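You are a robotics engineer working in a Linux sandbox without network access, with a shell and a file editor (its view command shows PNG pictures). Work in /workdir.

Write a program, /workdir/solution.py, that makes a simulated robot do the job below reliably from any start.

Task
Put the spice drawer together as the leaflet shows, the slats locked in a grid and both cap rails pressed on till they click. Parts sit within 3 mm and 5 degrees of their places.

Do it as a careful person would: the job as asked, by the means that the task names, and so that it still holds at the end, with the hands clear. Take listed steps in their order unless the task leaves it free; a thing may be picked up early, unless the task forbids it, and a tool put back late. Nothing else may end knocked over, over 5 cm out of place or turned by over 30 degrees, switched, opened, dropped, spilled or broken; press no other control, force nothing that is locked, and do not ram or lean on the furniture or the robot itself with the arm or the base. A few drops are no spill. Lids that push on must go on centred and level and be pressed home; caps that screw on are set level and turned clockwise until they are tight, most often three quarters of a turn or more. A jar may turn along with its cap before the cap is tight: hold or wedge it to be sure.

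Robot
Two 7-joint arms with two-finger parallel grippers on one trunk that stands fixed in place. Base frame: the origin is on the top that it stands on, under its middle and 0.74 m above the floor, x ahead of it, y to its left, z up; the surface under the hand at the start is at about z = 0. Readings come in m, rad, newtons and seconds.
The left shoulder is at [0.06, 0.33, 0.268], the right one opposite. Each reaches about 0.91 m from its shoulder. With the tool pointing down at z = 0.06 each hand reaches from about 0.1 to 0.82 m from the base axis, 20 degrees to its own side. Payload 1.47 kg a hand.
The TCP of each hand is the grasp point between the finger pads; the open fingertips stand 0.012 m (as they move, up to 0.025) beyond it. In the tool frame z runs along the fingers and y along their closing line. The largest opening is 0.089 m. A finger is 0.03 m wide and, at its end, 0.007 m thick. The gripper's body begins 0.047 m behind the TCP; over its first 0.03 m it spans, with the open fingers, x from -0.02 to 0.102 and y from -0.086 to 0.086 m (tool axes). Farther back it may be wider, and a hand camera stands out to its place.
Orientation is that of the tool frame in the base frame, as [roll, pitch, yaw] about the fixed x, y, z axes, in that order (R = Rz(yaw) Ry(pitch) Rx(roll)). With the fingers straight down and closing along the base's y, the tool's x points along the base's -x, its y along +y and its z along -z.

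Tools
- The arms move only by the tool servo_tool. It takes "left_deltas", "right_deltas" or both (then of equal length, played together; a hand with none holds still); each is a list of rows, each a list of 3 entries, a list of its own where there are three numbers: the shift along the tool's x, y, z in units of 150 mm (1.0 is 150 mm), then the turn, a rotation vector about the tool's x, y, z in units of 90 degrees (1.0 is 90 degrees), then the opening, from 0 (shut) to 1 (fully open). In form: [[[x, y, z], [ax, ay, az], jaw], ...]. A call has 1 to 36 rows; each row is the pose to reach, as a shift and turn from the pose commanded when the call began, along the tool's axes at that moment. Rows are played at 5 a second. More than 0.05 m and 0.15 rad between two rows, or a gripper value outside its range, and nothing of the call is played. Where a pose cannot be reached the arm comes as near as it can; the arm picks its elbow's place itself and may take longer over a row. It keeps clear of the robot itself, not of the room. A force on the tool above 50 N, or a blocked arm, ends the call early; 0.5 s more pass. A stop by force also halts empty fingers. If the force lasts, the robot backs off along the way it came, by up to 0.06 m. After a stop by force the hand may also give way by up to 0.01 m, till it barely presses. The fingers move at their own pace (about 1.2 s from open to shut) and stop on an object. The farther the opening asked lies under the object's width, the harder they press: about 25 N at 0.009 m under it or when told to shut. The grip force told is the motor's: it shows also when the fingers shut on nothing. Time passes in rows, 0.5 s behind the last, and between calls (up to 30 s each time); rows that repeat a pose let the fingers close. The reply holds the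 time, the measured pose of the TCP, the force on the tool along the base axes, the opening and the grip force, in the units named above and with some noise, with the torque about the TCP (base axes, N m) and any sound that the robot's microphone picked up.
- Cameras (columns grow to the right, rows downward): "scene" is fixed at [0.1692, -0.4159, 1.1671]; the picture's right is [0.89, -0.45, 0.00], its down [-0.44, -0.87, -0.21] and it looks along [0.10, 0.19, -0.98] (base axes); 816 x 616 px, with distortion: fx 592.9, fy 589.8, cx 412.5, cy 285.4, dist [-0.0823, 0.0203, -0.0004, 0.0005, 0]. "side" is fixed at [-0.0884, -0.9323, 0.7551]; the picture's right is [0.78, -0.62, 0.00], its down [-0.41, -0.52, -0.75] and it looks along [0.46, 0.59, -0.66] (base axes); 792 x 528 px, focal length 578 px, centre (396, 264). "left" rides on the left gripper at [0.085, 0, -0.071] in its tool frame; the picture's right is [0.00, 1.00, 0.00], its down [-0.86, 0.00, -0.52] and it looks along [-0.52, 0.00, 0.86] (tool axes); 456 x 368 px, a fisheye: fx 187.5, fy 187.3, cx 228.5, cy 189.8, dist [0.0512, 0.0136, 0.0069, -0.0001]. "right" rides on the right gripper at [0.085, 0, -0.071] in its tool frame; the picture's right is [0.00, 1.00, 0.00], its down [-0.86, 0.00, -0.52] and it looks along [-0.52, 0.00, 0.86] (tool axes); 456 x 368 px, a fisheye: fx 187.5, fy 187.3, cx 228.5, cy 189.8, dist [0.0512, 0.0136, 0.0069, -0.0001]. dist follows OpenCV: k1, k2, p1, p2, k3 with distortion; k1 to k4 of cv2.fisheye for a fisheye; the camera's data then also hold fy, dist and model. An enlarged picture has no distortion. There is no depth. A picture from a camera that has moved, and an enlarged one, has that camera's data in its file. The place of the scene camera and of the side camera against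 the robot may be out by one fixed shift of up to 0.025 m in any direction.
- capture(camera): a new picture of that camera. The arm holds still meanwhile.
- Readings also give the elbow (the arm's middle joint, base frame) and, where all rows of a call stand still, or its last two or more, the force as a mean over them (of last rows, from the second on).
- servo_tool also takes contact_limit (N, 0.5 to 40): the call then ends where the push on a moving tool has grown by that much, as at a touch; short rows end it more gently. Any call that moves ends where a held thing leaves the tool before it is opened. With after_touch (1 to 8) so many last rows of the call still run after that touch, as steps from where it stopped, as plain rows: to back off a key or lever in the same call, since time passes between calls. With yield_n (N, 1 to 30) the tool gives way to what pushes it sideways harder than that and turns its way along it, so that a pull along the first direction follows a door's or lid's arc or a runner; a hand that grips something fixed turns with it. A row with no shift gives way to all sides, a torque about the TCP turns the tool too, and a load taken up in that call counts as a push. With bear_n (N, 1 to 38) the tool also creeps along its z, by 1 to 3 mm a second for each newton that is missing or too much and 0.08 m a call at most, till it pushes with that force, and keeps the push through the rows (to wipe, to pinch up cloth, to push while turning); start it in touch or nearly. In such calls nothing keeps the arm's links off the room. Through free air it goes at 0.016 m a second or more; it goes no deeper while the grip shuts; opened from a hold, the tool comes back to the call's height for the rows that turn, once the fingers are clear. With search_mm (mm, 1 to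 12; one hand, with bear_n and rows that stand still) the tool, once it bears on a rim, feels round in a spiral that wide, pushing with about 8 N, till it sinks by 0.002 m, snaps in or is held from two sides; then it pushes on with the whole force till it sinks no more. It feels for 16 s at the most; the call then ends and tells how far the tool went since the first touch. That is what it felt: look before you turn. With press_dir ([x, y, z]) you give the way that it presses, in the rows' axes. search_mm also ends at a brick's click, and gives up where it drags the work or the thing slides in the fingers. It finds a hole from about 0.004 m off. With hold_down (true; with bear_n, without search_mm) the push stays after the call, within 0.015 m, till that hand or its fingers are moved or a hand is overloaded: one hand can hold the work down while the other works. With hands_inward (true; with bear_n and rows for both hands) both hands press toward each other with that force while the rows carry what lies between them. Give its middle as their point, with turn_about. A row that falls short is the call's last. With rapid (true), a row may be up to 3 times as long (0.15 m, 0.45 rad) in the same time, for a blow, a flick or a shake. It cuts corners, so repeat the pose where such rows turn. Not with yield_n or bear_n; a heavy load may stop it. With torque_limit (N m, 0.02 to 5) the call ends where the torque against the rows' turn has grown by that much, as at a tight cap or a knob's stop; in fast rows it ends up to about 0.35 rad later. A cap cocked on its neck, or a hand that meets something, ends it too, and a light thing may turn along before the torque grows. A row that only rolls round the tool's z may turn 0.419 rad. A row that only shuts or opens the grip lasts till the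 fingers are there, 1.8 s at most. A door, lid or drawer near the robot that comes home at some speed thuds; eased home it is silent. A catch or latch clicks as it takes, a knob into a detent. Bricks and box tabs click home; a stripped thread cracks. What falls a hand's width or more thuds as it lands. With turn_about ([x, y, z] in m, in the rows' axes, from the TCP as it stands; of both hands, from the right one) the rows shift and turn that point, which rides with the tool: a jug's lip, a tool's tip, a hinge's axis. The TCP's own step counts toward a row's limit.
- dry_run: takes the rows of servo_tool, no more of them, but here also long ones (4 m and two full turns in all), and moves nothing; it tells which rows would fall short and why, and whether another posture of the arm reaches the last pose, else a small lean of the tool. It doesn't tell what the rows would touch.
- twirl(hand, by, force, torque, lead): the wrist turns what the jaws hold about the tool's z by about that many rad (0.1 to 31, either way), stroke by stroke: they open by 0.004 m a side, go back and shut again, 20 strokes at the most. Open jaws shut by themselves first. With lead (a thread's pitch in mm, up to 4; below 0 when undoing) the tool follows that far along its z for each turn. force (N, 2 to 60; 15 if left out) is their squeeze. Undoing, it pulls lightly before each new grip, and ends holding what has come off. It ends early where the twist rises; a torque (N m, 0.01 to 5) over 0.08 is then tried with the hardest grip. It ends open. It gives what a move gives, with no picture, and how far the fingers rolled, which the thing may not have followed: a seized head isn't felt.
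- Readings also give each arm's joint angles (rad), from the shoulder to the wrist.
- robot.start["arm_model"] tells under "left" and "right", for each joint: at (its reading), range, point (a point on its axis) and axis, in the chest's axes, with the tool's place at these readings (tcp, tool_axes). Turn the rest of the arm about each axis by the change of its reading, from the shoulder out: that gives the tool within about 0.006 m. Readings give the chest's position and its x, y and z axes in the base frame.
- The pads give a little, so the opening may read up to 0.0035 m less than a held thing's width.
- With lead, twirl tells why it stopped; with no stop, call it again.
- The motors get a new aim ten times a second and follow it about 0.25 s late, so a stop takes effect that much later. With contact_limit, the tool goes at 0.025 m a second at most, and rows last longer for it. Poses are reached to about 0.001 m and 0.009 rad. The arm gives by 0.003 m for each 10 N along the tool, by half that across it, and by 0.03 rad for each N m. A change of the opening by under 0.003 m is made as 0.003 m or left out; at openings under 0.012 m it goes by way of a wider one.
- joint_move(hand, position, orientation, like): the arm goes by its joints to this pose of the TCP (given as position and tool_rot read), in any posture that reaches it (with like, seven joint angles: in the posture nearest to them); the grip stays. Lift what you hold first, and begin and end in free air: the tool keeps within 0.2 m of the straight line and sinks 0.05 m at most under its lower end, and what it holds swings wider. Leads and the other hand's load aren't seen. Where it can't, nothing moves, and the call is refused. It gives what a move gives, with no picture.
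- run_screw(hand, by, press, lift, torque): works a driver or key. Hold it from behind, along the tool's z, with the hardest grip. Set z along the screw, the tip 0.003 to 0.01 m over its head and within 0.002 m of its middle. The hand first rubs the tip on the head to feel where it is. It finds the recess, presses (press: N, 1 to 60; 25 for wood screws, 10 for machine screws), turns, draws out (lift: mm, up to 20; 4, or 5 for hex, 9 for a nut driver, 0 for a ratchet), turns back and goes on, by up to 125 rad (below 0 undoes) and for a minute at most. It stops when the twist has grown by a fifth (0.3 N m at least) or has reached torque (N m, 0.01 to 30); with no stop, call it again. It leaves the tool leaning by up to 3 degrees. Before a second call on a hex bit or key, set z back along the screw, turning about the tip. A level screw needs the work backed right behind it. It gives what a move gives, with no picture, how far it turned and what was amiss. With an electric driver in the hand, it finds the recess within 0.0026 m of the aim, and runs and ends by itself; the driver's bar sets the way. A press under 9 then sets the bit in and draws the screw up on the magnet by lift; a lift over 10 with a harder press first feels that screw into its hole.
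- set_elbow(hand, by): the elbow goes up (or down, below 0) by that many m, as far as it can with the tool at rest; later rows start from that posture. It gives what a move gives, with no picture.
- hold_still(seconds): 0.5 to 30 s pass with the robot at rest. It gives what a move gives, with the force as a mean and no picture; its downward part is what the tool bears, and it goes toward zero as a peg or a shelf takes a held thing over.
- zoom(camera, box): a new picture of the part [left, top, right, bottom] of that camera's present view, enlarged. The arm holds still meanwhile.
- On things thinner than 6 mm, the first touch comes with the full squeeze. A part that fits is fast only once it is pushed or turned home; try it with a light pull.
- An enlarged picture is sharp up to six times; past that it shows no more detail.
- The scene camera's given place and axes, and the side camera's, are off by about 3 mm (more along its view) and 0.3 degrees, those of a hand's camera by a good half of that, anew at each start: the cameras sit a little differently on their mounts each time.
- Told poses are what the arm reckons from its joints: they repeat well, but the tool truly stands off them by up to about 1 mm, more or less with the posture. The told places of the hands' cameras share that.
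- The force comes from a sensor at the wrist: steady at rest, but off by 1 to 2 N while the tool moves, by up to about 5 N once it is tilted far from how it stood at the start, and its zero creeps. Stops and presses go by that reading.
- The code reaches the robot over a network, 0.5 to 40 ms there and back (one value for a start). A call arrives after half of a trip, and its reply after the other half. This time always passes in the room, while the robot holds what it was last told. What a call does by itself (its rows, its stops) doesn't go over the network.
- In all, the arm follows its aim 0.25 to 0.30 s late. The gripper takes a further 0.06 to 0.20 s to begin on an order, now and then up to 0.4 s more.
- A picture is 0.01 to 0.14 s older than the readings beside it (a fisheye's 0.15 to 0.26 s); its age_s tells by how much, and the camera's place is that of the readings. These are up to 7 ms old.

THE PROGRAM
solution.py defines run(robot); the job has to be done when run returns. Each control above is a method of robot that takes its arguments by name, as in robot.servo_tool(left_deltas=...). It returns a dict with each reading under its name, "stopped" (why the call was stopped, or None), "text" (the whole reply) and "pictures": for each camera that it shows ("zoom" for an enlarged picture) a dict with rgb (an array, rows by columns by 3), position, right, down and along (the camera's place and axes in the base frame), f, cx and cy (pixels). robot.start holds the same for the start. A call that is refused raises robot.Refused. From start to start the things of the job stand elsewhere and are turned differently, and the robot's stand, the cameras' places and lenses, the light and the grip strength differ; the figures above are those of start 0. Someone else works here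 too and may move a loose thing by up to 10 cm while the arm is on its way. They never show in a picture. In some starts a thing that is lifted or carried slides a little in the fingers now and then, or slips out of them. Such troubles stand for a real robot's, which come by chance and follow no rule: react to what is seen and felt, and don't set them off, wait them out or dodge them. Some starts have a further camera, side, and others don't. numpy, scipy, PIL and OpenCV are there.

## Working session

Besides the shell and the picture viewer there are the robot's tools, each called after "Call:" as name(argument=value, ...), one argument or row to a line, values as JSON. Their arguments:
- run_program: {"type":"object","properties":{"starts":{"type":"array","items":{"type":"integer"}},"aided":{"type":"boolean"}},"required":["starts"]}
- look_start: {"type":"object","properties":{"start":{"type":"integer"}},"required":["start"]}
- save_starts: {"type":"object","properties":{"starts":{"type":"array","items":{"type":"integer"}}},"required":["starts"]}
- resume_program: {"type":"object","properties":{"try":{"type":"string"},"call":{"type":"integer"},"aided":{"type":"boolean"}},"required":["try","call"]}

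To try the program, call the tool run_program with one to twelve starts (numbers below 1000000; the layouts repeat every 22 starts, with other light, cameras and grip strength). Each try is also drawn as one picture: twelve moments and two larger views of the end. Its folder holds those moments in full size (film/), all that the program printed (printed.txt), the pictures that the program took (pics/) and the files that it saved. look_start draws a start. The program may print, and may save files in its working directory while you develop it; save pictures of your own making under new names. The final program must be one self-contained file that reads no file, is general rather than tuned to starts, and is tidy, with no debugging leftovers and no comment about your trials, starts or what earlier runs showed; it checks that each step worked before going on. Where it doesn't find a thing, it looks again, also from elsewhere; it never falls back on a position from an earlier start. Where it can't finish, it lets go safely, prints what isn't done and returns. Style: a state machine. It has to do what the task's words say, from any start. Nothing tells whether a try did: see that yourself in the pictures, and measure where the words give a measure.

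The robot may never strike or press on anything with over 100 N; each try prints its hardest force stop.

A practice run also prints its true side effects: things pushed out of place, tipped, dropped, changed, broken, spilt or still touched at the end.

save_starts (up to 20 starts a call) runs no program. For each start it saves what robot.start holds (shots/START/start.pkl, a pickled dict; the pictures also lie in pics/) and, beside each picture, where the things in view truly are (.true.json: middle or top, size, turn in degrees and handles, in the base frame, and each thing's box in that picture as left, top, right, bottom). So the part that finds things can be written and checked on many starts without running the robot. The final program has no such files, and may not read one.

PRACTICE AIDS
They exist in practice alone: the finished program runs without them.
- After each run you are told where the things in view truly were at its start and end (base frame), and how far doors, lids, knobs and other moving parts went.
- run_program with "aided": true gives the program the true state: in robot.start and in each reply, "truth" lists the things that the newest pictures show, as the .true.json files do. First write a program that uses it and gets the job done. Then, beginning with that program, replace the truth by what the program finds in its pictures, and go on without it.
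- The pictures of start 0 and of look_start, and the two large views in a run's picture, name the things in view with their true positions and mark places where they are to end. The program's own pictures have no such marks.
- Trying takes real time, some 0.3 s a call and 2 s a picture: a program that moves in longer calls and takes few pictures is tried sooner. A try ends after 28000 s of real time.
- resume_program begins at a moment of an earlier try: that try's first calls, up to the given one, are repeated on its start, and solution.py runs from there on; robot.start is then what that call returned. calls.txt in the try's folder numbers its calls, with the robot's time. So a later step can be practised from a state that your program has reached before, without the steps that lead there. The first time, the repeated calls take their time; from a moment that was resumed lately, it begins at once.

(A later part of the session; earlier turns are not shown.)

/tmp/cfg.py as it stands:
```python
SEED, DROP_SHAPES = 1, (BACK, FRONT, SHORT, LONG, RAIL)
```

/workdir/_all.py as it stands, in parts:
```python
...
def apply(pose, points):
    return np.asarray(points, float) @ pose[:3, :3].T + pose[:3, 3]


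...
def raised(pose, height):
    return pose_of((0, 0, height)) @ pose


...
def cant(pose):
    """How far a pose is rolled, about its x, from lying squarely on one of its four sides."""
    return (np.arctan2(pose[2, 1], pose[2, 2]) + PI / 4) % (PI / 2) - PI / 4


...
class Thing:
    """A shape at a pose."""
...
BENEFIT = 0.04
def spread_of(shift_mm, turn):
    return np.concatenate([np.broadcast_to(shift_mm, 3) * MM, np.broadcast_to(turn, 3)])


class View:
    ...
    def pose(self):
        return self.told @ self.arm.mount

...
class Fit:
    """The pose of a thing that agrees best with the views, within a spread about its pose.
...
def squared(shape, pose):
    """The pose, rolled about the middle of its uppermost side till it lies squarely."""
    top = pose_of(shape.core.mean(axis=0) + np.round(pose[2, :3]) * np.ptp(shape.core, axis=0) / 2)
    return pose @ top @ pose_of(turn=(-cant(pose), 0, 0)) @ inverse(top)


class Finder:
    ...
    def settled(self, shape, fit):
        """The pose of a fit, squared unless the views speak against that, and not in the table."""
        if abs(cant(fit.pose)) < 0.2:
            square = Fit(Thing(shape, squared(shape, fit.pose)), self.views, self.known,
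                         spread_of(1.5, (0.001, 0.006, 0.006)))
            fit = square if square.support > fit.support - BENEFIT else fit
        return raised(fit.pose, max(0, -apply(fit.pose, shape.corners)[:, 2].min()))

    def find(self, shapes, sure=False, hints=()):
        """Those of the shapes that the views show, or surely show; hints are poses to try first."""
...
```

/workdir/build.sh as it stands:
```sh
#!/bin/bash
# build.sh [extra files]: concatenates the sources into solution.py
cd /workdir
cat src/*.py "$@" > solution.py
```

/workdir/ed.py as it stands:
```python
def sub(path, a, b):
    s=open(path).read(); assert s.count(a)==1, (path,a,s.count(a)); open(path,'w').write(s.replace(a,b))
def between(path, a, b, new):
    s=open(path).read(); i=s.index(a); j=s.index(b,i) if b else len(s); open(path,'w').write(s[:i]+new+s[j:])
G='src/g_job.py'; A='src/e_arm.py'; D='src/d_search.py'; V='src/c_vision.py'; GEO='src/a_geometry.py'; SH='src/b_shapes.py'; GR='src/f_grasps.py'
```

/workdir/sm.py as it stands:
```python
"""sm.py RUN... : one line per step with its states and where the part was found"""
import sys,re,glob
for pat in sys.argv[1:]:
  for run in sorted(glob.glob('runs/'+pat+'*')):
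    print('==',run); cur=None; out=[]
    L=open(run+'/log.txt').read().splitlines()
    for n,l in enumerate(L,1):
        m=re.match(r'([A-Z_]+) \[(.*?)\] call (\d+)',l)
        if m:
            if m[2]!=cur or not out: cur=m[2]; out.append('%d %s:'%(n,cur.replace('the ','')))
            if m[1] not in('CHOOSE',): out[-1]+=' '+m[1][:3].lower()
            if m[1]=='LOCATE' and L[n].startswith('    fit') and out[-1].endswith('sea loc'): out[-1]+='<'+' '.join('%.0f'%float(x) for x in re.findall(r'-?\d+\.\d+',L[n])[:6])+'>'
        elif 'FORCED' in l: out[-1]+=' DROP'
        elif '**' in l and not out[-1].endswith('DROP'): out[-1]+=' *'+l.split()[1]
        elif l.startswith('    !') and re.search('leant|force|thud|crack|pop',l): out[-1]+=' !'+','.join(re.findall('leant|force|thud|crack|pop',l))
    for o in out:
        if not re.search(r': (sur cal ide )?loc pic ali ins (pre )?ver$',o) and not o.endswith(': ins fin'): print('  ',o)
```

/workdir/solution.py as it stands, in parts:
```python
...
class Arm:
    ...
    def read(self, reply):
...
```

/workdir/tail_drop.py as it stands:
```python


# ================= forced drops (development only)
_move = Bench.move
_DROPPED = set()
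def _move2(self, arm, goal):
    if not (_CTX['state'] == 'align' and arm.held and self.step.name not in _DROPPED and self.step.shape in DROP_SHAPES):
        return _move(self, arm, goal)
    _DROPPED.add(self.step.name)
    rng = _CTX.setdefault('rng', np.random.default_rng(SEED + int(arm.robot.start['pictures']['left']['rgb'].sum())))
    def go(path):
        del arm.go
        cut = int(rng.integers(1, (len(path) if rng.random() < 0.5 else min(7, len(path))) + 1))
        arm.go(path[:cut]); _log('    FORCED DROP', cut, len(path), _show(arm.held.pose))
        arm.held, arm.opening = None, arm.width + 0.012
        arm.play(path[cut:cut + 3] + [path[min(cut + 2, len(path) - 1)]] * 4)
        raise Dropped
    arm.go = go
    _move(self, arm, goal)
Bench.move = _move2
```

```bash
cd /workdir; cat /tmp/a.txt /tmp/b.txt | cut -c1-200; python sm.py 027; grep -c "dry:" runs/027_start30/log.txt
```

```text
0 023_start2 23 back panel (328.2 22.1 21.7 | 49.61 -0.06 179.90) err [0. 2. 1.] sup 0.70 0.70 fits 14 26s moved [] lost 0
2 023_start2 37 back panel (328.0 21.1 21.1 | 50.71 0.01 179.92) err [0. 1. 0.] sup 0.68 0.71 fits 14 33s moved [] lost 0
4 023_start7 30 back panel (345.4 25.5 23.7 | 48.99 2.23 -177.20) err [0. 1. 1.] sup 0.70 0.67 fits 14 24s moved [] lost 0
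6 023_start11 23 back panel (309.9 21.9 21.8 | 49.20 0.38 180.00) err [-0.  1.  2.] sup 0.70 0.70 fits 14 23s moved [] lost 0
8 023_start11 37 back panel (310.1 20.8 20.2 | 50.70 0.13 179.97) err [ 0.  1. -1.] sup 0.69 0.73 fits 14 34s moved [] lost 0
   cant 5.2 up -0.09 sup 0.66 sq 0.70 gap -4.9 sq -1.8 | 10 023_start9 30 back panel (328.1 -3.9 28.4 | 90.00 -0.07 178.91) err [-1. -1. -1.] sup 0.70 0.83 fits 15 25s moved [] lost 0
12 023_start6 23 back panel (361.0 -30.0 4.6 | 49.92 0.01 179.86) err [0. 1. 0.] sup 0.68 0.69 fits 14 23s moved [] lost 0
14 023_start4 37 front (328.7 -504.0 9.7 | -67.17 -0.54 1.40) err None sup 0.79 0.79 fits 13 24s moved [] lost 0
16 023_start4 51 front (328.9 -504.7 10.0 | -68.20 -0.31 1.43) err None sup 0.70 0.65 fits 13 31s moved [] lost 0
   cant -11.0 up 0.19 sup 0.67 sq 0.49 gap -7.0 sq -3.6 | 18 017_start23 28 front (332.0 -467.2 42.0 | 78.99 -0.01 -1.05) err None sup 0.67 0.71 fits 14 26s moved [] lost 0
20 024_start6 30 back panel (330.1 6.3 23.0 | -32.24 0.15 179.90) err [-0. -0. -0.] sup 0.67 0.66 fits 15 18s moved [] lost 0
22 024_start6 44 back panel (330.8 5.5 24.0 | -32.46 0.04 -179.99) err [ 1. -1.  1.] sup 0.76 0.71 fits 14 20s moved [] lost 0
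24 024_start6 65 back panel (330.5 5.5 24.2 | -32.45 0.28 -179.97) err [ 0. -1.  1.] sup 0.72 0.69 fits 14 21s moved [] lost 0
26 024_start6 79 back panel (330.3 5.8 22.8 | -32.29 0.11 179.90) err [ 0. -1. -1.] sup 0.62 0.63 fits 15 34s moved [] lost 0
   cant -1.3 up -0.02 sup 0.74 sq 0.74 gap 40.2 sq 40.2 | 28 024_start11 120 long slat (544.9 -165.7 3.1 | -90.01 0.04 90.09) err [ 1. -1.  0.] sup 0.74 0.69 fits 7 33s moved [] lost 0
   cant 1.8 up -0.03 sup 0.74 sq 0.74 gap 41.0 sq 40.9 | 30 024_start11 141 long slat (545.0 -165.8 3.5 | 90.01 -0.21 -89.89) err [ 1. -1.  1.] sup 0.74 0.67 fits 7 27s moved [] lost 0
32 024_start2 148 long slat (352.4 10.9 34.7 | -125.94 0.25 179.79) err [0. 0. 1.] sup 0.55 0.63 fits 34 28s moved [] lost 0
   cant 13.0 up 0.97 sup 0.66 sq 0.69 gap 13.4 sq 14.7 | 34 024_start2 185 cap rail (260.6 -625.2 6.6 | 13.02 0.34 159.95) err [ 2. -1.  5.] sup 0.66 0.47 fits 8 22s moved [] lost 0
   cant -5.2 up 0.09 sup 0.73 sq 0.60 gap -6.3 sq -4.1 | 36 024_start4 51 front (354.8 -386.5 50.3 | 84.82 0.25 0.12) err None sup 0.73 0.73 fits 18 72s moved [] lost 1
38 024_start9 38 back panel (402.6 94.4 25.6 | 34.11 -2.18 178.30) err None sup 0.71 0.62 fits 19 45s moved [('leaflet', '(520.3 -66.7 4.5 | -29.82 -0.02 -94.09)')] lost 0
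40 024_start9 52 back panel (402.7 93.2 24.7 | 34.91 -2.29 178.36) err None sup 0.67 0.65 fits 19 79s moved [('leaflet', '(520.2 -67.1 3.7 | -29.77 -0.01 -94.03)')] lost 0
   cant 5.9 up 0.99 sup 0.62 sq 0.52 gap -2.9 sq -1.8 | 42 026_start33 56 short slat (313.1 -245.1 7.6 | 5.93 -0.04 -0.28) err [ 0.  2. -1.] sup 0.62 0.58 fits 11 18s moved [] lost 0
   cant 0.2 up 1.00 sup 0.65 sq 0.65 gap 0.1 sq 0.3 | 44 026_start32 23 back panel (317.7 25.2 6.0 | 0.01 0.16 -179.87) err [-0.  0.  1.] sup 0.65 0.60 fits 16 11s moved [] lost 0
1 023_start2 30 back panel (328.2 22.2 20.9 | 49.26 -0.05 179.92) err [0. 2. 1.] sup 0.70 0.69 fits 14 24s moved [] lost 0
3 023_start7 23 back panel (345.2 25.4 24.3 | 49.30 2.14 -177.24) err [0. 1. 1.] sup 0.68 0.66 fits 14 20s moved [] lost 0
5 023_start7 37 back panel (345.3 24.6 22.8 | 50.61 2.04 -177.21) err [ 0.  1. -1.] sup 0.63 0.59 fits 14 35s moved [] lost 0
7 023_start11 30 back panel (309.9 21.8 20.9 | 49.03 0.25 180.00) err [-0.  1.  1.] sup 0.71 0.70 fits 14 22s moved [] lost 0
   cant -0.5 up 0.01 sup 0.72 sq 0.72 gap -1.4 sq -1.4 | 9 023_start9 23 back panel (328.2 -3.7 28.7 | 90.00 -0.02 178.92) err [-1. -1. -0.] sup 0.72 0.84 fits 15 21s moved [] lost 0
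   cant 4.6 up -0.08 sup 0.64 sq 0.64 gap -3.2 sq -1.1 | 11 023_start9 37 back panel (328.1 -4.2 29.1 | 90.00 -0.11 178.95) err [-1. -1.  0.] sup 0.64 0.74 fits 15 40s moved [] lost 0
13 023_start6 30 back panel (361.7 -30.5 5.1 | 49.17 0.25 179.86) err [1. 0. 1.] sup 0.73 0.70 fits 14 25s moved [] lost 0
15 023_start4 44 front (328.8 -503.9 9.1 | -67.23 -0.53 1.39) err None sup 0.80 0.83 fits 13 24s moved [] lost 0
17 017_start5 28 front (331.1 -505.8 9.3 | -67.82 -0.12 0.15) err None sup 0.81 0.80 fits 13 22s moved [] lost 0
19 024_start6 23 back panel (330.0 6.4 23.7 | -32.64 0.01 179.97) err [ 0. -0.  0.] sup 0.66 0.65 fits 14 18s moved [] lost 0
21 024_start6 37 back panel (330.3 5.6 24.3 | -32.53 0.47 -179.96) err [ 0. -1.  1.] sup 0.72 0.68 fits 15 24s moved [] lost 0
23 024_start6 51 back panel (330.4 5.9 23.1 | -32.25 0.02 179.91) err [ 0. -1. -0.] sup 0.62 0.63 fits 15 34s moved [] lost 0
25 024_start6 72 back panel (330.7 5.6 24.1 | -32.45 0.04 179.99) err [ 1. -1.  1.] sup 0.72 0.69 fits 14 17s moved [] lost 0
   cant 2.0 up -0.04 sup 0.74 sq 0.73 gap 40.5 sq 40.5 | 27 024_start11 113 long slat (544.9 -165.8 3.2 | 90.01 -0.10 -89.94) err [ 1. -1.  0.] sup 0.73 0.66 fits 7 25s moved [] lost 0
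   cant 0.2 up -0.00 sup 0.74 sq 0.74 gap 40.2 sq 40.2 | 29 024_start11 127 long slat (544.7 -165.6 3.2 | 90.01 0.10 -89.93) err [ 1. -1.  0.] sup 0.74 0.70 fits 7 46s moved [] lost 0
   cant 0.2 up -0.00 sup 0.74 sq 0.74 gap 40.4 sq 40.4 | 31 024_start11 155 long slat (544.8 -165.6 3.1 | 90.00 0.00 -89.94) err [ 1. -1.  0.] sup 0.74 0.68 fits 7 42s moved [] lost 0
   cant -5.0 up 1.00 sup 0.67 sq 0.69 gap 14.4 sq 14.7 | 33 024_start2 177 cap rail (258.6 -623.0 1.5 | 0.00 -0.05 -20.02) err [-0. -0.  1.] sup 0.69 0.54 fits 9 21s moved [] lost 0
   cant -4.6 up 0.08 sup 0.80 sq 0.64 gap -6.3 sq -3.3 | 35 024_start4 37 front (354.6 -387.2 50.1 | 85.43 0.05 0.14) err None sup 0.80 0.80 fits 20 46s moved [] lost 1
37 024_start7 44 front (384.9 -440.9 18.7 | -50.69 4.39 -1.08) err None sup 0.77 0.74 fits 33 79s moved [] lost 2
39 024_start9 66 back panel (402.5 94.4 25.5 | 34.10 -2.17 178.30) err None sup 0.71 0.63 fits 19 39s moved [('leaflet', '(520.2 -66.6 4.4 | -29.59 0.03 -94.09)')] lost 0
   cant 5.5 up 1.00 sup 0.61 sq 0.51 gap -3.7 sq -0.8 | 41 026_start33 46 short slat (313.6 -243.3 7.5 | 5.51 0.11 0.19) err [-1.  1. -1.] sup 0.61 0.58 fits 11 22s moved [] lost 0
   cant -0.1 up 1.00 sup 0.67 sq 0.67 gap -1.5 sq -1.5 | 43 026_start30 25 back panel (418.9 -180.2 10.3 | -0.01 -0.41 89.88) err [-1. -0.  2.] sup 0.67 0.44 fits 48 34s moved [] lost 0
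== runs/027_start30
   26 left cap rail: fin
0
```

```bash
cd /workdir && python - <<'E'
from ed import *
between(D,'''    def settled(self, shape, fit):''','''    def find(self''','''    def settled(self, shape, fit):
        """The pose of a fit, not in the table, and squared unless the views speak against that.

        They tell little about the lean of a part on edge, whose foot is in its own shadow.
        """
        if abs(cant(fit.pose)) < 0.3:
            square = Fit(Thing(shape, squared(shape, fit.pose)), self.views, self.known,
                         spread_of(1.5, (0.001, 0.006, 0.006)))
            if square.support > fit.support - BENEFIT * (1 + 2.5 * abs(fit.pose[2, 2])):
                fit = square
        return raised(fit.pose, max(0, -apply(fit.pose, shape.corners)[:, 2].min()))

''')
E
(python t14.py 41 34 > /tmp/a.txt 2>&1 & python t14.py 42 35 > /tmp/b.txt 2>&1; wait); cat /tmp/a.txt /tmp/b.txt; cat t11.py | head -30; grep -v "joints allow" runs/026_start29/log.txt | awk '/^LOCATE .the right cap/{p=1} p{print} /^PRESS .the right cap/{if(p)exit}' | cut -c1-200
```

```text
34 024_start2 185 cap rail (260.3 -623.7 2.6 | 0.00 0.23 159.96) err [ 1. -1.  2.] sup 0.69 0.46 fits 8 31s moved [] lost 0
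41 026_start33 46 short slat (313.7 -248.5 7.7 | 0.01 0.05 0.14) err [-1. -1. -0.] sup 0.51 0.53 fits 10 27s moved [] lost 0
35 024_start4 37 front (354.6 -387.2 50.1 | 85.43 0.05 0.14) err None sup 0.80 0.80 fits 19 48s moved [] lost 1
42 026_start33 56 short slat (313.1 -250.6 7.7 | 0.00 -0.05 -0.37) err [ 0. -1. -0.] sup 0.52 0.56 fits 10 17s moved [] lost 0
from dev import *
for name in sys.argv[1:]:
    r=Run('runs/'+name); vs=[r.view(k) for k in range(14)]; T=r.things(r.tags('locate')[0]); F=[t for t in T if t.shape is FRAME]
    t0=time.time(); m={n:a.mount for n,a in r.arms.items()}
    for a in r.arms.values(): a.mount=np.eye(4)
    g=Finder(vs,[]).find([FRAME])
    for n,a in r.arms.items(): a.mount=m[n]
    fi=Finder(vs,F); f=fi.find(KIT[:-2],True); rest=list(KIT[:-2]); [rest.remove(t.shape) for t in f]; n1=len(f); f+=fi.find(rest); f+=Finder(vs,F+f).find(KIT[-2:])
    e=[min([np.linalg.norm(t.middle-u.middle)*1000 for u in T if u.shape is t.shape]+[999]) for t in g+f]
    print(name,len(g),n1,len(f),'%.0f s'%(time.time()-t0),np.round(e).astype(int),[s.name for s in set(KIT) if KIT.count(s)!=sum(t.shape is s for t in f)],flush=True)
LOCATE [the right cap rail] call 312 t=579 cpu=113
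    fit cap rail v57-57 (263.7 -637.1 1.8 | -2.16 -0.65 -2.55) step [ 3.1 -1.2  0.1  0.  -0.2 -7.9] sup 0.82 end 0.51 n 128 ev 61
PICK [the right cap rail] call 315 t=586 cpu=114
      0.0 [-0.1   0.1  -1.   -0.01  0.07  0.01]
    grasp right q 0 along 10 open 42 w 17.9 (10.0 0.0 24.3 | 180.00 0.00 -0.00)
ALIGN [the right cap rail] call 321 t=595 cpu=114
    fit frame v58-59 (313.8 -179.7 -0.0 | -0.00 -0.00 -0.04) step [-0.2  0.2 -0.  -0.  -0.  -0.3] sup 0.51 end 0.46 n 418 ev 68
    fit cap rail v58-58 (313.5 -290.5 117.5 | -0.03 0.17 0.33) step [ 0.  -0.3 -2.7 -0.1  4.4  1.8] sup 0.76 end 0.04 n 76 ev 31
INSERT [the right cap rail] call 324 t=601 cpu=114
      34.3 [-0.3   0.3  -0.1  -0.05 -0.06  0.  ] False [-0.  -0.3 -0.  -0.9]
      26.7 [-0.3  -0.2   0.6  -0.01  0.02  0.01] False [-0.5  0.7 -0.5  0.1]
      20.8 [ 0.5   0.7   3.3   0.03  0.35 -0.12] False [-0.3  0.9 -0.3 -0.7]
ALIGN [the right cap rail] call 328 t=606 cpu=114
    fit frame v60-61 (313.7 -179.9 -0.0 | -0.00 -0.00 -0.04) step [-0.1 -0.2 -0.  -0.  -0.  -0. ] sup 0.47 end 0.47 n 429 ev 53
    fit cap rail v60-60 (309.6 -290.0 118.3 | -0.03 0.87 -0.15) step [-3.5  0.1 -1.5  0.  15.3  0.7] sup 0.79 end 0.89 n 76 ev 33
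INSERT [the right cap rail] call 331 t=609 cpu=114
      34.1 [-0.1   0.1   0.1  -0.02  0.    0.  ] False [0.6 0.3 0.6 0.3]
      26.7 [ 0.   -0.1   0.1   0.01  0.    0.  ] False [-0.3  0.2 -0.3  0.2]
      19.8 [-0.2  -0.2   0.1   0.02 -0.01  0.  ] False [0. 0. 0. 0.]
      12.7 [ 0.   -0.1   0.1   0.    0.01  0.  ] False [0.1 0.1 0.1 0.1]
      5.9 [ 0.2  -0.1   0.    0.01  0.04  0.  ] False [0.3 0.  0.3 0. ]
      -0.9 [-3.8  -0.1   2.1   0.02 -0.15  0.01] False [-0.2 -0.2 -0.2 -0.2]
      -1.0 [-1.1   0.5   4.2  -0.01 -0.01  0.  ] False [-0.2 -0.2 -0.2 -0.4]
PRESS [the right cap rail] call 343 t=625 cpu=114
```

```bash
cd /workdir && echo "SEED, DROP_SHAPES = 2, (BACK, FRONT, SHORT, LONG, RAIL)" > /tmp/cfg.py && ./build.sh tail_dev.py tail_drop.py /tmp/cfg.py && python -c "import ast;ast.parse(open('solution.py').read())"
```

```text
(no output)
```

Call:
run_program(
  starts=[1,3,8,12,14,16],
)

```text
start 1: the program ran to its end; ended at 1614 s after 684 calls; force stops 2, the hardest at 50 N; side effects: none; picture: runs/028_start1/film.png
truly, at the start (base frame, m): drawer back panel middle [0.33, 0.025, 0.04], turned -180.0 degrees; spice drawer front middle [0.33, -0.499, 0.055], turned 0.0 degrees; short divider slat middle [0.33, 0.078, 0.032], turned 0.0 degrees; short divider slat middle [0.33, 0.126, 0.032], turned 0.0 degrees; short divider slat middle [0.33, 0.174, 0.032], turned 0.0 degrees; long divider slat middle [0.33, -0.385, 0.032], turned 0.0 degrees; long divider slat middle [0.33, -0.433, 0.032], turned 0.0 degrees; cap rail middle [0.319, 0.259, 0.007], turned -79.0 degrees; cap rail middle [0.362, -0.668, 0.007], turned -79.0 degrees; drawer leaflet middle [0.579, -0.139, 0.133], turned -90.0 degrees; drawer frame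 middle [0.315, -0.18, 0.046], turned -90.0 degrees
truly, at the end (base frame, m): drawer back panel middle [0.419, -0.18, 0.043], turned -90.0 degrees; spice drawer front middle [0.188, -0.182, 0.058], turned -90.0 degrees; short divider slat middle [0.293, -0.012, 0.019], turned 0.0 degrees; short divider slat middle [0.33, 0.126, 0.032], turned 0.0 degrees; short divider slat middle [0.33, 0.174, 0.032], turned 0.0 degrees; long divider slat middle [0.33, -0.385, 0.032], turned 0.0 degrees; long divider slat middle [0.33, -0.431, 0.032], turned 0.0 degrees; cap rail middle [0.319, 0.259, 0.007], turned -79.0 degrees; cap rail middle [0.362, -0.668, 0.007], turned -79.0 degrees
solution.py:575: RuntimeWarning: overflow encountered in multiply
  layer[:] = np.minimum(4 * cv2.distanceTransform(layer, cv2.DIST_L2, 3), 255)
Not done: the right short slat, the middle short slat, the left short slat, the far long slat, the near long slat, the right cap rail, the left cap rail
extra {'choose': -7, 'pick': -3, 'DROPPED': 4, 'search': 17, 'restage': 1, 'BLOCKED': 2, 'recover': 2, 'hand_over': 2, 'insert': -5, 'verify': -7, 'dislodge': 3} t=1614 cpu=500

start 3: the program ran to its end; ended at 2101 s after 893 calls; force stops 0; side effects: none; picture: runs/028_start3/film.png
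truly, at the start (base frame, m): drawer back panel middle [0.33, 0.025, 0.04], turned 180.0 degrees; spice drawer front middle [0.403, -0.673, 0.05], turned 0.0 degrees; short divider slat middle [0.33, 0.078, 0.032], turned 0.0 degrees; short divider slat middle [0.33, 0.126, 0.032], turned 0.0 degrees; short divider slat middle [0.33, 0.174, 0.032], turned 0.0 degrees; long divider slat middle [0.33, -0.385, 0.032], turned 0.0 degrees; long divider slat middle [0.33, -0.433, 0.032], turned 0.0 degrees; cap rail middle [0.232, 0.268, 0.007], turned -88.0 degrees; cap rail middle [0.437, -0.562, 0.007], turned -94.0 degrees; drawer leaflet middle [0.608, -0.163, 0.133], turned -89.0 degrees; drawer frame middle [0.315, -0.18, 0.046], turned -90.0 degrees
truly, at the end (base frame, m): drawer back panel middle [0.419, -0.18, 0.043], turned 90.0 degrees; spice drawer front middle [0.188, -0.18, 0.058], turned -90.0 degrees; short divider slat middle [0.315, -0.113, 0.035], turned 0.0 degrees; short divider slat middle [0.315, -0.247, 0.035], turned 0.0 degrees; short divider slat middle [0.315, -0.18, 0.035], turned 0.0 degrees; long divider slat middle [0.375, -0.35, 0.015], turned 0.0 degrees; long divider slat middle [0.348, -0.18, 0.035], turned 90.0 degrees; cap rail middle [0.232, 0.268, 0.007], turned -88.0 degrees; cap rail middle [0.437, -0.562, 0.007], turned -94.0 degrees
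Not done: the near long slat, the right cap rail, the left cap rail
extra {'choose': -3, 'locate': 19, 'pick': 6, 'align': 3, 'DROPPED': 9, 'search': 21, 'hand_over': 3, 'insert': -3, 'verify': -3, 'dislodge': 10} t=2101 cpu=705

start 8: the program ran to its end; ended at 1195 s after 511 calls; force stops 0; side effects: none; picture: runs/028_start8/film.png
truly, at the start (base frame, m): drawer back panel middle [0.33, 0.025, 0.04], turned 180.0 degrees; spice drawer front middle [0.33, -0.499, 0.055], turned 0.0 degrees; short divider slat middle [0.33, 0.078, 0.032], turned 0.0 degrees; short divider slat middle [0.33, 0.126, 0.032], turned 0.0 degrees; short divider slat middle [0.33, 0.174, 0.032], turned 0.0 degrees; long divider slat middle [0.33, -0.385, 0.032], turned 0.0 degrees; long divider slat middle [0.33, -0.433, 0.032], turned 0.0 degrees; cap rail middle [0.35, 0.315, 0.007], turned 91.0 degrees; cap rail middle [0.337, -0.668, 0.007], turned -59.0 degrees; drawer leaflet middle [0.586, -0.13, 0.133], turned -91.0 degrees; drawer frame middle [0.315, -0.18, 0.046], turned -90.0 degrees
truly, at the end (base frame, m): drawer back panel middle [0.419, -0.181, 0.043], turned 90.0 degrees; spice drawer front middle [0.188, -0.181, 0.058], turned -90.0 degrees; short divider slat middle [0.315, -0.078, 0.039], turned 0.0 degrees; short divider slat middle [0.314, -0.248, 0.035], turned 0.0 degrees; short divider slat middle [0.315, -0.181, 0.035], turned 0.0 degrees; long divider slat middle [0.33, -0.385, 0.032], turned 0.0 degrees; long divider slat middle [0.33, -0.431, 0.032], turned 0.0 degrees; cap rail middle [0.35, 0.315, 0.007], turned 91.0 degrees; cap rail middle [0.337, -0.668, 0.007], turned -59.0 degrees
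Not done: the left short slat, the far long slat, the near long slat, the right cap rail, the left cap rail
extra {'choose': -5, 'locate': 8, 'DROPPED': 5, 'search': 10, 'insert': -5, 'verify': -5, 'hand_over': 2, 'dislodge': 6} t=1195 cpu=365

start 12: the program ran to its end; ended at 1794 s after 840 calls; force stops 0; side effects: none; picture: runs/028_start12/film.png
truly, at the start (base frame, m): drawer back panel middle [0.33, 0.025, 0.04], turned 180.0 degrees; spice drawer front middle [0.33, -0.499, 0.055], turned 0.0 degrees; short divider slat middle [0.33, 0.078, 0.032], turned 0.0 degrees; short divider slat middle [0.33, 0.126, 0.032], turned 0.0 degrees; short divider slat middle [0.33, 0.174, 0.032], turned 0.0 degrees; long divider slat middle [0.33, -0.385, 0.032], turned 0.0 degrees; long divider slat middle [0.33, -0.433, 0.032], turned 0.0 degrees; cap rail middle [0.336, 0.303, 0.007], turned -57.0 degrees; cap rail middle [0.265, -0.621, 0.007], turned -102.0 degrees; drawer frame middle [0.315, -0.18, 0.046], turned -90.0 degrees; drawer leaflet middle [0.592, -0.159, 0.133], turned -90.0 degrees
truly, at the end (base frame, m): drawer back panel middle [0.419, -0.181, 0.043], turned 90.0 degrees; spice drawer front middle [0.188, -0.18, 0.058], turned -90.0 degrees; short divider slat middle [0.315, -0.247, 0.035], turned 180.0 degrees; short divider slat middle [0.315, -0.18, 0.035], turned 0.0 degrees; short divider slat middle [0.315, -0.113, 0.035], turned 0.0 degrees; long divider slat middle [0.349, -0.18, 0.035], turned 90.0 degrees; long divider slat middle [0.281, -0.18, 0.035], turned 90.0 degrees; cap rail middle [0.315, -0.043, 0.086], turned -90.0 degrees; cap rail middle [0.314, -0.319, 0.086], turned -90.0 degrees
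The drawer is assembled.
extra {'locate': 13, 'pick': 11, 'align': 9, 'DROPPED': 9, 'search': 12, 'hand_over': 3, 'dislodge': 1, 'restage': 1} t=1794 cpu=340

start 14: the program ran to its end; ended at 2601 s after 1085 calls; force stops 0; side effects: none; picture: runs/028_start14/film.png
truly, at the start (base frame, m): drawer back panel middle [0.33, 0.025, 0.04], turned 180.0 degrees; spice drawer front middle [0.33, -0.499, 0.055], turned 0.0 degrees; short divider slat middle [0.33, 0.078, 0.032], turned 0.0 degrees; short divider slat middle [0.33, 0.126, 0.032], turned 0.0 degrees; short divider slat middle [0.33, 0.174, 0.032], turned 0.0 degrees; long divider slat middle [0.33, -0.385, 0.032], turned 0.0 degrees; long divider slat middle [0.33, -0.433, 0.032], turned 0.0 degrees; cap rail middle [0.293, 0.28, 0.007], turned 91.0 degrees; cap rail middle [0.362, -0.676, 0.007], turned 88.0 degrees; drawer leaflet middle [0.602, -0.094, 0.133], turned -88.0 degrees; drawer frame middle [0.315, -0.18, 0.046], turned -90.0 degrees
truly, at the end (base frame, m): drawer back panel middle [0.421, -0.183, 0.043], turned 89.0 degrees; spice drawer front middle [0.19, -0.18, 0.058], turned -91.0 degrees; short divider slat middle [0.316, -0.248, 0.035], turned -1.0 degrees; short divider slat middle [0.317, -0.114, 0.035], turned 0.0 degrees; short divider slat middle [0.316, -0.181, 0.035], turned 0.0 degrees; long divider slat middle [0.287, -0.383, 0.02], turned -7.0 degrees; long divider slat middle [0.35, -0.181, 0.035], turned 90.0 degrees; cap rail middle [0.293, 0.28, 0.007], turned 91.0 degrees; cap rail middle [0.362, -0.676, 0.007], turned 88.0 degrees
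Not done: the near long slat, the right cap rail, the left cap rail
extra {'survey': 1, 'identify': 1, 'choose': -3, 'locate': 23, 'pick': 6, 'align': 4, 'DROPPED': 9, 'search': 23, 'hand_over': 6, 'insert': -3, 'verify': -3, 'dislodge': 15} t=2601 cpu=709

start 16: the program ran to its end; ended at 1865 s after 896 calls; force stops 0; side effects: none; picture: runs/028_start16/film.png
truly, at the start (base frame, m): drawer back panel middle [0.328, 0.025, 0.04], turned 180.0 degrees; spice drawer front middle [0.33, -0.499, 0.055], turned 0.0 degrees; short divider slat middle [0.33, 0.078, 0.032], turned 0.0 degrees; short divider slat middle [0.33, 0.126, 0.032], turned 0.0 degrees; short divider slat middle [0.33, 0.174, 0.032], turned 0.0 degrees; long divider slat middle [0.33, -0.385, 0.032], turned 0.0 degrees; long divider slat middle [0.33, -0.433, 0.032], turned 0.0 degrees; cap rail middle [0.334, 0.249, 0.007], turned -93.0 degrees; cap rail middle [0.31, -0.557, 0.007], turned -89.0 degrees; drawer leaflet middle [0.608, -0.096, 0.133], turned -90.0 degrees; drawer frame middle [0.315, -0.18, 0.046], turned -90.0 degrees
truly, at the end (base frame, m): drawer back panel middle [0.42, -0.18, 0.043], turned 90.0 degrees; spice drawer front middle [0.189, -0.181, 0.058], turned -90.0 degrees; short divider slat middle [0.315, -0.247, 0.035], turned 0.0 degrees; short divider slat middle [0.315, -0.18, 0.035], turned 0.0 degrees; short divider slat middle [0.315, -0.113, 0.035], turned 0.0 degrees; long divider slat middle [0.349, -0.18, 0.035], turned 90.0 degrees; long divider slat middle [0.281, -0.18, 0.035], turned -90.0 degrees; cap rail middle [0.315, -0.042, 0.086], turned -90.0 degrees; cap rail middle [0.315, -0.318, 0.086], turned -90.0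 degrees
The drawer is assembled.
extra {'survey': 1, 'identify': 1, 'locate': 14, 'pick': 13, 'align': 10, 'DROPPED': 11, 'search': 11, 'hand_over': 5, 'insert': 1, 'restage': 2} t=1865 cpu=282
```

```bash
cd /workdir && python sm.py 028 | cut -c1-420
```

```text
== runs/028_start1
   1 back panel: sur cal ide loc pic ali DROP !thud *Dropped sea loc<332 -30 5 50 0 180> pic res !thud *Dropped sea !force *Blocked rec sea !force *Blocked rec sea loc<627 97 7 90 1 109> pic han ali ins ver
   140 front: loc pic ali DROP sea loc<326 -502 8 -66 0 -0> pic han ali ins ali ins ali ali ali ins ver
   244 right short slat: loc pic ali DROP !thud *Dropped sea loc dis sea sea sea loc dis sea sea sea loc dis sea sea sea sea sea fin
== runs/028_start12
   1 back panel: sur cal ide loc pic ali DROP sea sea loc<329 13 24 -40 -0 -180> pic han ali ins ver
   124 front: loc pic ali DROP !thud *Dropped sea loc<325 -474 18 -41 0 0> pic ali ins ver
   178 right short slat: loc pic ali DROP !thud *Dropped sea loc dis sea loc<379 -9 1 -0 1 -1> pic res loc pic ali ins ver
   251 middle short slat: loc pic ali DROP !thud *Dropped sea loc<360 -26 26 -90 -0 -3> pic han ali ins ver
   304 left short slat: loc pic ali DROP sea loc<328 174 5 -0 0 -180> pic ali ins ver
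   351 far long slat: loc pic ali DROP sea loc<332 -385 6 -0 0 -180> pic ali ins ver
   398 near long slat: loc loc pic ali DROP !thud *Dropped sea loc<356 -405 20 -90 0 176> pic han ali ins ver
   452 right cap rail: loc pic sea loc<233 -696 1 -0 0 -11> pic ali DROP sea loc<233 -694 0 0 -0 -11> pic ali ins pre ver
   522 left cap rail: loc pic ali DROP !thud *Dropped sea loc<335 304 0 -0 -0 -147> pic ali ins pre ver
== runs/028_start14
   1 back panel: sur cal ide sur ide loc pic ali DROP sea loc<328 66 29 -90 -0 -179> pic han ali ins ver
   259 front: loc pic ali DROP sea loc<266 -214 56 -6 -19 -74> pic ali ins ver
   313 right short slat: loc pic ali DROP !thud *Dropped sea loc<301 71 26 -90 0 162> pic han ali ins ver
   367 middle short slat: loc pic ali DROP !thud *Dropped sea loc<349 12 35 -125 -0 180> pic han han !thud *Dropped sea loc dis loc pic ali *Dropped sea loc<326 174 6 -0 0 -180> pic *Dropped sea loc<326 174 6 -0 0 180> pic ali ins ver
   484 left short slat: loc sea loc dis sea loc dis sea loc dis sea loc dis sea loc dis sea loc dis sea loc dis sea loc dis sea loc<298 -0 26 -90 -0 -13> pic han ali DROP !thud *Dropped sea loc<240 -13 22 -90 -10 -8> pic han ali ins ver
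   659 far long slat: loc pic ali DROP sea loc dis sea loc dis loc pic ali ins ver
   752 near long slat: loc sea loc dis sea loc dis sea loc dis sea loc dis fin
== runs/028_start16
   1 back panel: sur cal ide sur ide loc pic ali DROP sea loc<332 -131 13 -90 -0 157> pic han ali ins ver
   171 front: loc pic ali *Dropped sea loc<338 -505 8 -67 0 -1> pic han ali ins ali ins ver
   239 right short slat: loc pic *Dropped sea loc<330 77 5 -0 0 -180> pic ali DROP sea loc<327 78 18 -0 9 -179> pic ali ins ver
   307 middle short slat: loc pic ali DROP !thud *Dropped sea loc<331 117 25 -90 -0 -180> pic han ali ins ver
   360 left short slat: loc pic ali DROP sea loc<329 173 6 -0 -0 180> pic ali ins ver
   406 far long slat: loc pic ali DROP sea loc<340 -172 73 0 -8 90> pic ali ins ver
   455 near long slat: loc loc pic ali DROP sea loc<340 -466 20 -90 -0 -176> pic han *Dropped sea loc<367 -450 26 -110 -2 176> pic han ali ins ver
   528 right cap rail: loc pic ali DROP !thud *Dropped sea loc<308 -556 2 0 1 1> pic ali ins pre ver
   577 left cap rail: loc pic res loc pic ali DROP !thud *Dropped sea loc<368 253 3 0 -1 175> pic res loc pic ali ins pre ver
== runs/028_start3
   1 back panel: sur cal ide loc pic ali DROP sea loc<358 -107 71 -105 -17 133> pic *Dropped sea loc<350 -110 69 -109 -14 144> pic han ali ins ver
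   150 front: loc pic ali DROP sea loc<403 -656 -0 -0 -0 -0> pic ali ins ver
   203 right short slat: loc pic ali DROP !thud *Dropped sea loc dis loc pic ali ins ver
   255 middle short slat: loc sea loc dis loc pic ali DROP !thud *Dropped sea loc<356 89 25 82 0 0> pic han ali ins ver
   322 left short slat: loc sea loc dis sea loc dis sea loc<367 46 25 -90 -0 -180> pic han ali DROP !thud *Dropped sea loc<346 -126 48 0 -24 -2> pic ali ins ver
   413 far long slat: loc pic *Dropped sea loc<333 -386 5 0 -0 0> pic *Dropped sea loc<335 -386 5 0 -0 0> pic ali DROP sea loc dis sea loc dis loc pic ali ins ver
   511 near long slat: loc sea sea sea loc dis sea sea loc dis sea loc dis sea loc dis fin
== runs/028_start8
   1 back panel: sur cal ide loc pic ali DROP sea loc<320 25 6 -0 0 -180> pic ali ins ver
   139 front: loc pic ali DROP sea loc<326 -502 8 -66 -0 0> pic han ali ins ver
   199 right short slat: loc pic ali DROP !thud *Dropped sea loc dis loc pic ali ins ver
   252 middle short slat: loc sea loc dis loc pic ali DROP sea loc<324 174 5 0 0 -180> pic ali ins ver
   315 left short slat: loc sea loc dis sea loc dis sea loc<366 52 26 -90 -0 179> pic han ali DROP !thud *Dropped sea loc dis sea loc dis fin
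```

View /workdir/runs/028_start1/film.png

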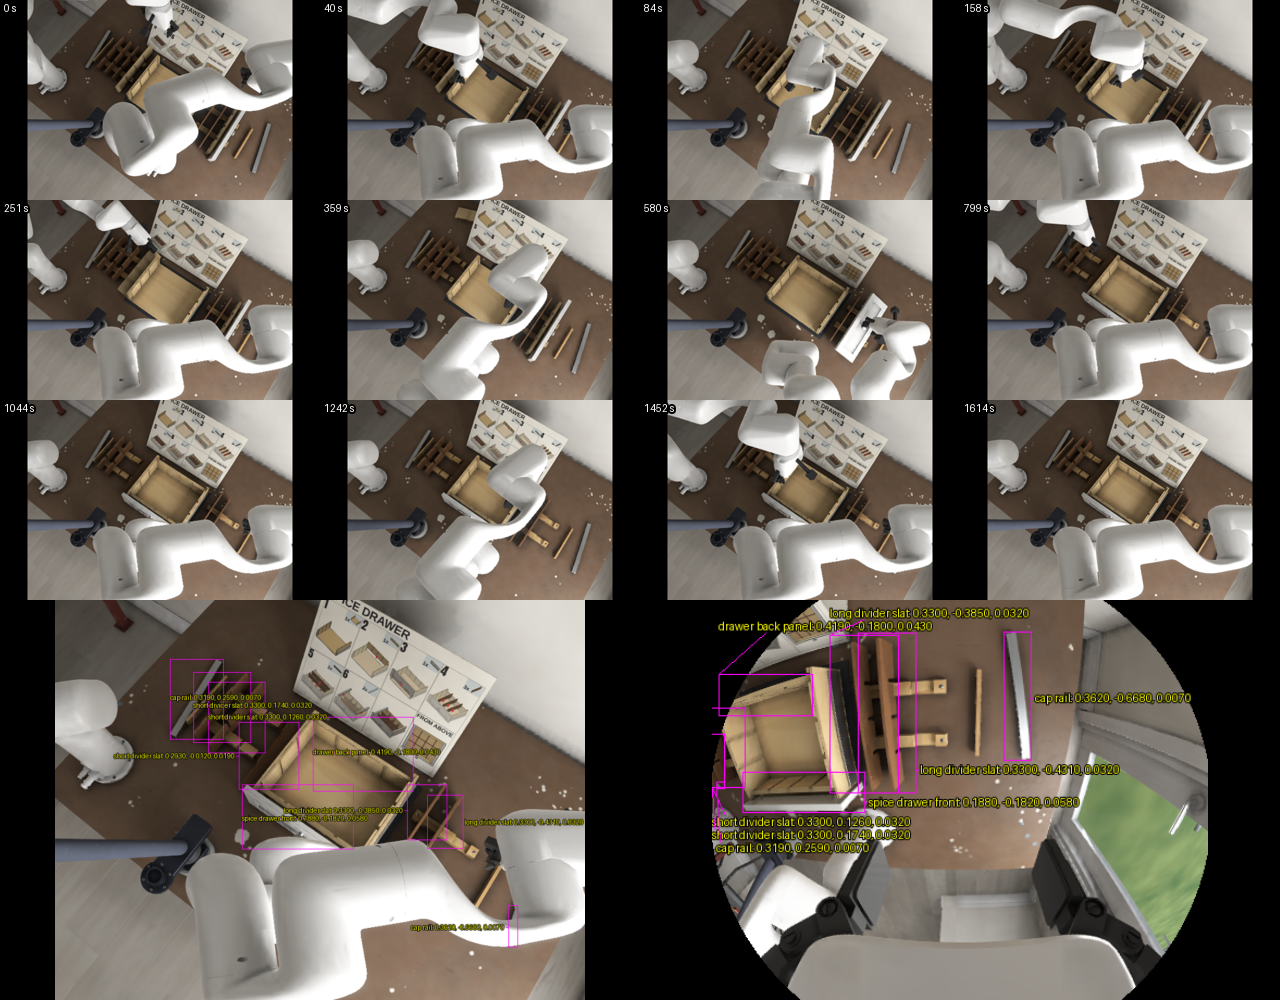

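```bash
cd /workdir && cat lg.sh; grep -v "joints allow a turn about the tool's z of: [^/]*$" runs/028_start1/log.txt | awk '/^ALIGN .the back/{p=1} p{print} /^HAND_OVER .the back/{if(p)exit}' | grep -v "fit " | cut -c1-330 | head -50
```

```text
#!/bin/bash
# lg.sh RUN_startN : compact state sequence
grep -n '^[A-Z]\|\*\*' runs/$1/log.txt | awk '{split($1,a,":"); if (a[2]=="") printf "%s:*%s ", a[1], $3; else printf "%s:%s ", a[1], substr(a[2],1,3)}'; echo
ALIGN [the back panel] call 63 t=173 cpu=45
    FORCED DROP 4 21 (329.8 25.1 102.9 | -0.02 -0.07 179.89)
    ! left heard: thud
    ** Dropped ['(335.8 10.7 188.4 | -179.79 0.23 -7.10)', '(280.4 -559.9 329.9 | -179.79 0.06 -0.11)']
SEARCH [the back panel] call 65 t=177 cpu=45
LOCATE [the back panel] call 85 t=208 cpu=65
PICK [the back panel] call 88 t=244 cpu=77
      0.0 [ 1.3   1.7  -7.    0.33 -0.27 -0.11]
    grasp left q 0 along -130 open 36 w 11.9 (-130.0 0.0 68.6 | 180.00 0.00 -0.00)
RESTAGE [the back panel] call 94 t=253 cpu=77
    ! left heard: thud / stopped in row 10 (left hand): the held thing left the tool; the commanded pose is now the measured one
    ** Dropped ['(559.0 112.8 334.1 | -161.80 0.00 19.71)', '(280.4 -559.9 329.9 | -179.79 0.06 -0.11)']
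SEARCH [the back panel] call 96 t=272 cpu=86
    ! left stopped in row 21 (left hand): the force on the tool passed its limit at 50 N (the readings are from after the stop); the commanded pose is now the measured one
    short left 25 (673.1 168.2 328.3 | 179.97 0.00 120.32) of (677.7 166.3 250.0 | 180.00 0.00 120.16) q [0.496, 0.731, -0.545, 0.77, 0.356, 1.709, 2.224] stopped in row 21 (left hand): the force on the tool passed its limit at 50 N (the readings are from after the stop); the commanded pose is now the me
    ** Blocked ['(673.1 168.2 328.3 | 179.97 0.00 120.32)', '(280.4 -559.9 329.9 | -179.79 0.06 -0.11)']
RECOVER [the back panel] call 103 t=284 cpu=86
SEARCH [the back panel] call 105 t=286 cpu=86
    ! left stopped in row 7 (left hand): the force on the tool passed its limit at 50 N (the readings are from after the stop); the commanded pose is now the measured one
    short left 8 (676.6 165.8 323.2 | 177.79 1.03 121.12) of (677.7 166.3 280.0 | 180.00 0.00 120.16) q [0.332, 0.623, -0.122, 0.909, 0.056, 1.573, 2.349] stopped in row 7 (left hand): the force on the tool passed its limit at 50 N (the readings are from after the stop); the commanded pose is now the mea
    ** Blocked ['(676.6 165.8 323.2 | 177.79 1.03 121.12)', '(280.4 -559.9 329.9 | -179.79 0.06 -0.11)']
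RECOVER [the back panel] call 112 t=294 cpu=86
SEARCH [the back panel] call 114 t=295 cpu=86
LOCATE [the back panel] call 153 t=365 cpu=111
PICK [the back panel] call 159 t=404 cpu=111
      0.0 [-0.4  -1.4  -4.    0.13  0.11 -0.04]
    grasp left q 3 along 70 open 89 w 69.9 (70.0 11.9 35.0 | -90.00 0.00 180.00)
HAND_OVER [the back panel] call 165 t=414 cpu=111
```

```bash
cd /workdir && cat drop.py | head -70; cat t17.py | head -60
```

```text
"""offline rigid-body drop sampler -> drops_N.pkl"""
from dev import *
def pts(shape):
    return np.concatenate([shape.points[shape.convex], np.unique(shape.corners,axis=0)])
def contacts(P, mid, ax, half):
    # P (n,3) vs boxes
    d=np.einsum('bnj,bjk->bnk',P[None]-mid[:,None],ax); pen=half[:,None]-np.abs(d)
    b,n=np.nonzero(pen.min(axis=2)>0)
    if not len(b): return np.zeros((0,3)),np.zeros((0,3)),np.zeros(0)
    k=pen[b,n].argmin(axis=1); return P[n], ax[b,:,k]*np.sign(d[b,n,k])[:,None], pen[b,n,k]
def simple(shape):
    if shape is BACK: return np.array([shape.core])
    if shape is FRONT: return np.array([FACE,KNOB,box((-136,136),(-6,6),(0,70)),box((-110,110),(-18,-6),(0,64))])
    if shape is FRAME: return np.array([box((-135,135),(-165,165),(-20,2)),box((-120,120),(-144,144),(-20,8))]+[box((-120,120),(132*s,144*s),(0,90)) for s in (-1,1)])
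    if shape.name=='rack': b=shape.boxes.copy(); b[:,0,2]=-0.02; return b
    if shape is LEAFLET: return np.array([box((-210,210),(-1,12),(0,297))])
    return np.array([shape.core])
def settle(shape,pose,world,v0,w0):
    bx=simple(shape); vol=np.prod(bx[:,1]-bx[:,0],axis=1); m=vol/vol.sum(); c=(m[:,None]*bx.mean(1)).sum(0)
    I=sum(mi*(np.diag(((b[1]-b[0])**2).sum()-(b[1]-b[0])**2)/12+((b.mean(0)-c)**2).sum()*np.eye(3)-np.outer(b.mean(0)-c,b.mean(0)-c)) for mi,b in zip(m,bx)); Ii=np.linalg.inv(I)
    A=pts(Shape('s',list(bx),bx[0],spacing=5))-c; W=Solid(*[(t.pose,simple(t.shape)) for t in world],TABLE.placed)
    B=np.concatenate([apply(t.pose,pts(Shape('s',list(simple(t.shape)),bx[0],spacing=5))) for t in world]); B=B[B[:,2]>0.001]
    R=pose[:3,:3].copy(); x=apply(pose,c); v=np.array(v0,float); w=np.array(w0,float); dt=0.0005; still=0
    for it in range(4000):
        if it%10==0:
            T=np.eye(4); T[:3,:3]=R; T[:3,3]=x-R@c
            d=np.einsum('bnj,bjk->bnk',(A@R.T+x)[None]-W.middles[:,None],W.axes); dd=(np.abs(d)-W.halves[:,None]).max(axis=2)<0.012
            nb=dd.any(axis=1); An=A[dd.any(axis=0)]; L=apply(inverse(T),B); Bn=B[((L>shape.low-0.012)&(L<shape.high+0.012)).all(axis=1)]
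        p1,n1,d1=contacts(An@R.T+x,W.middles[nb],W.axes[nb],W.halves[nb])
        p2,n2,d2=contacts(Bn,(bx.mean(1)-c)@R.T+x,np.broadcast_to(R,(len(bx),3,3)),(bx[:,1]-bx[:,0])/2)
        p=np.concatenate([p1,p2]); n=np.concatenate([n1,-n2]); d=np.concatenate([d1,d2]); F=np.array([0,0,-9.81]); M=np.zeros(3)
        if len(d):
            r=p-x; u=v+np.cross(w,r); un=(u*n).sum(1); ut=u-un[:,None]*n
            fn=np.maximum(2.5e5*d-450*un,0)/len(d); sp=np.linalg.norm(ut,axis=1)+1e-9
            f=fn[:,None]*n-ut*np.minimum(0.6*fn/sp,500/len(d))[:,None]; F=F+f.sum(0); M=np.cross(r,f).sum(0)
        v+=F*dt; w+=R@Ii@R.T@M*dt; x+=v*dt; R=cv2.Rodrigues(w*dt)[0]@R
        still=still+1 if np.linalg.norm(v)<0.02 and np.linalg.norm(w)<0.4 else 0
        if still>300: break
    T=np.eye(4); T[:3,:3]=R; T[:3,3]=x-R@c; return T
def stages(run):
    r=Run('runs/'+run); out=[]; seen=set()
    for k in r.tags('align'):
        if r.d[k-1]['tag']!='locate': continue
        T=r.things(k-1); U=r.things(k); i=int(np.argmax([distance(a.pose,b.pose) for a,b in zip(T,U)]))
        if i not in seen: seen.add(i); out.append((T,T[i],U[i].pose))
    return out
if __name__=='__main__':
    seed=int(sys.argv[1]); rng=np.random.default_rng(seed); out=[]
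    for run in sys.argv[2:]:
        for done,(T,part,hov) in enumerate(stages(run)):
            world=[t for t in T if t is not part]
            for k in range(8):
                top=hov[2,3]+0.01
                if k<4: p=raised(part.pose,rng.uniform(0.03,top-part.pose[2,3])); v=(0,0,0.05)
                else:
                    p=blend(raised(part.pose,top-part.pose[2,3]),raised(hov,0.01),rng.uniform(0,1)); v=0.1*unit(hov[:3,3]-p[:3,3])*(1,1,0)
                p=p@pose_of(rng.normal(size=3)*0.001,rng.normal(size=3)*(0.04,0.03,0.01))
                q=settle(part.shape,p,world,v,p[:3,:3]@(rng.normal(size=3)*(0.7,0.5,0.05)))
                out.append((run,done,k,q)); print(run,done,k,part.shape.name,show(q),flush=True)
    pickle.dump(out,open(f'drops_{seed}.pkl','wb'))
from dev import *
import drop, dev
class FR:
    Refused=KeyError
    start=pickle.load(open('shots/0/start.pkl','rb'))
Arm.can_reach=lambda s,p: True
Bench.park=lambda s,a: None
def jobs(seed):
    D=pickle.load(open(f'drops_{seed}.pkl','rb')); cur=None
    for run,done,k,q in D:
        if run!=cur: st=drop.stages(run); cur=run
        T,part,hov=st[done]; j=Job(FR); j.frame=T[0]; j.part=Thing(part.shape,q); T=[j.part if t is part else t for t in T]
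        j.parts=[t for t in T[1:] if t.shape in (*RACKS,RAIL,LEAFLET)]; j.fixtures=[t for t in T[1:] if t not in j.parts]
        j.steps=STEPS[done:]
        for s in STEPS[:done]:
            p=min((t for t in j.parts if t.shape is s.shape and t is not j.part),key=lambda t:distance(t.pose,j.frame.pose@s.seat)); j.fitted[p]=inverse(j.frame.pose)@p.pose
        j.part.pose=raised(q,0.0005)
        yield (run,done,k),j
if __name__=='__main__':
    from collections import defaultdict
    if '-n' in sys.argv: dev.SLANTS=[(0,0)]
    C=defaultdict(Counter)
    for key,j in jobs(sys.argv[1]):
        t0=time.time(); ok=j.plan()
        kind='NONE' if not ok else 'q%d%s%s'%(j.grasp.quarter,'' if j.flip is not None or j.grasp.quarter else 'r','')
        if not ok:
            P=list(j.pushes()); p=any(x[0] for x in P)
            if p: kind='push'; ok=True
            elif sum(t.shape is j.part.shape and t not in j.fitted for t in j.parts)>1: kind='other'
            if not p and P: kind+='+stir'
        C[j.part.shape.name+(' lift' if key[2]<4 else ' carry')][kind]+=1
        if not ok or '-v' in sys.argv: print(key,j.part.shape.name,show(j.part.pose),kind,'%.0fs'%(time.time()-t0),flush=True)
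    for k,c in C.items(): print(k,dict(c))
```

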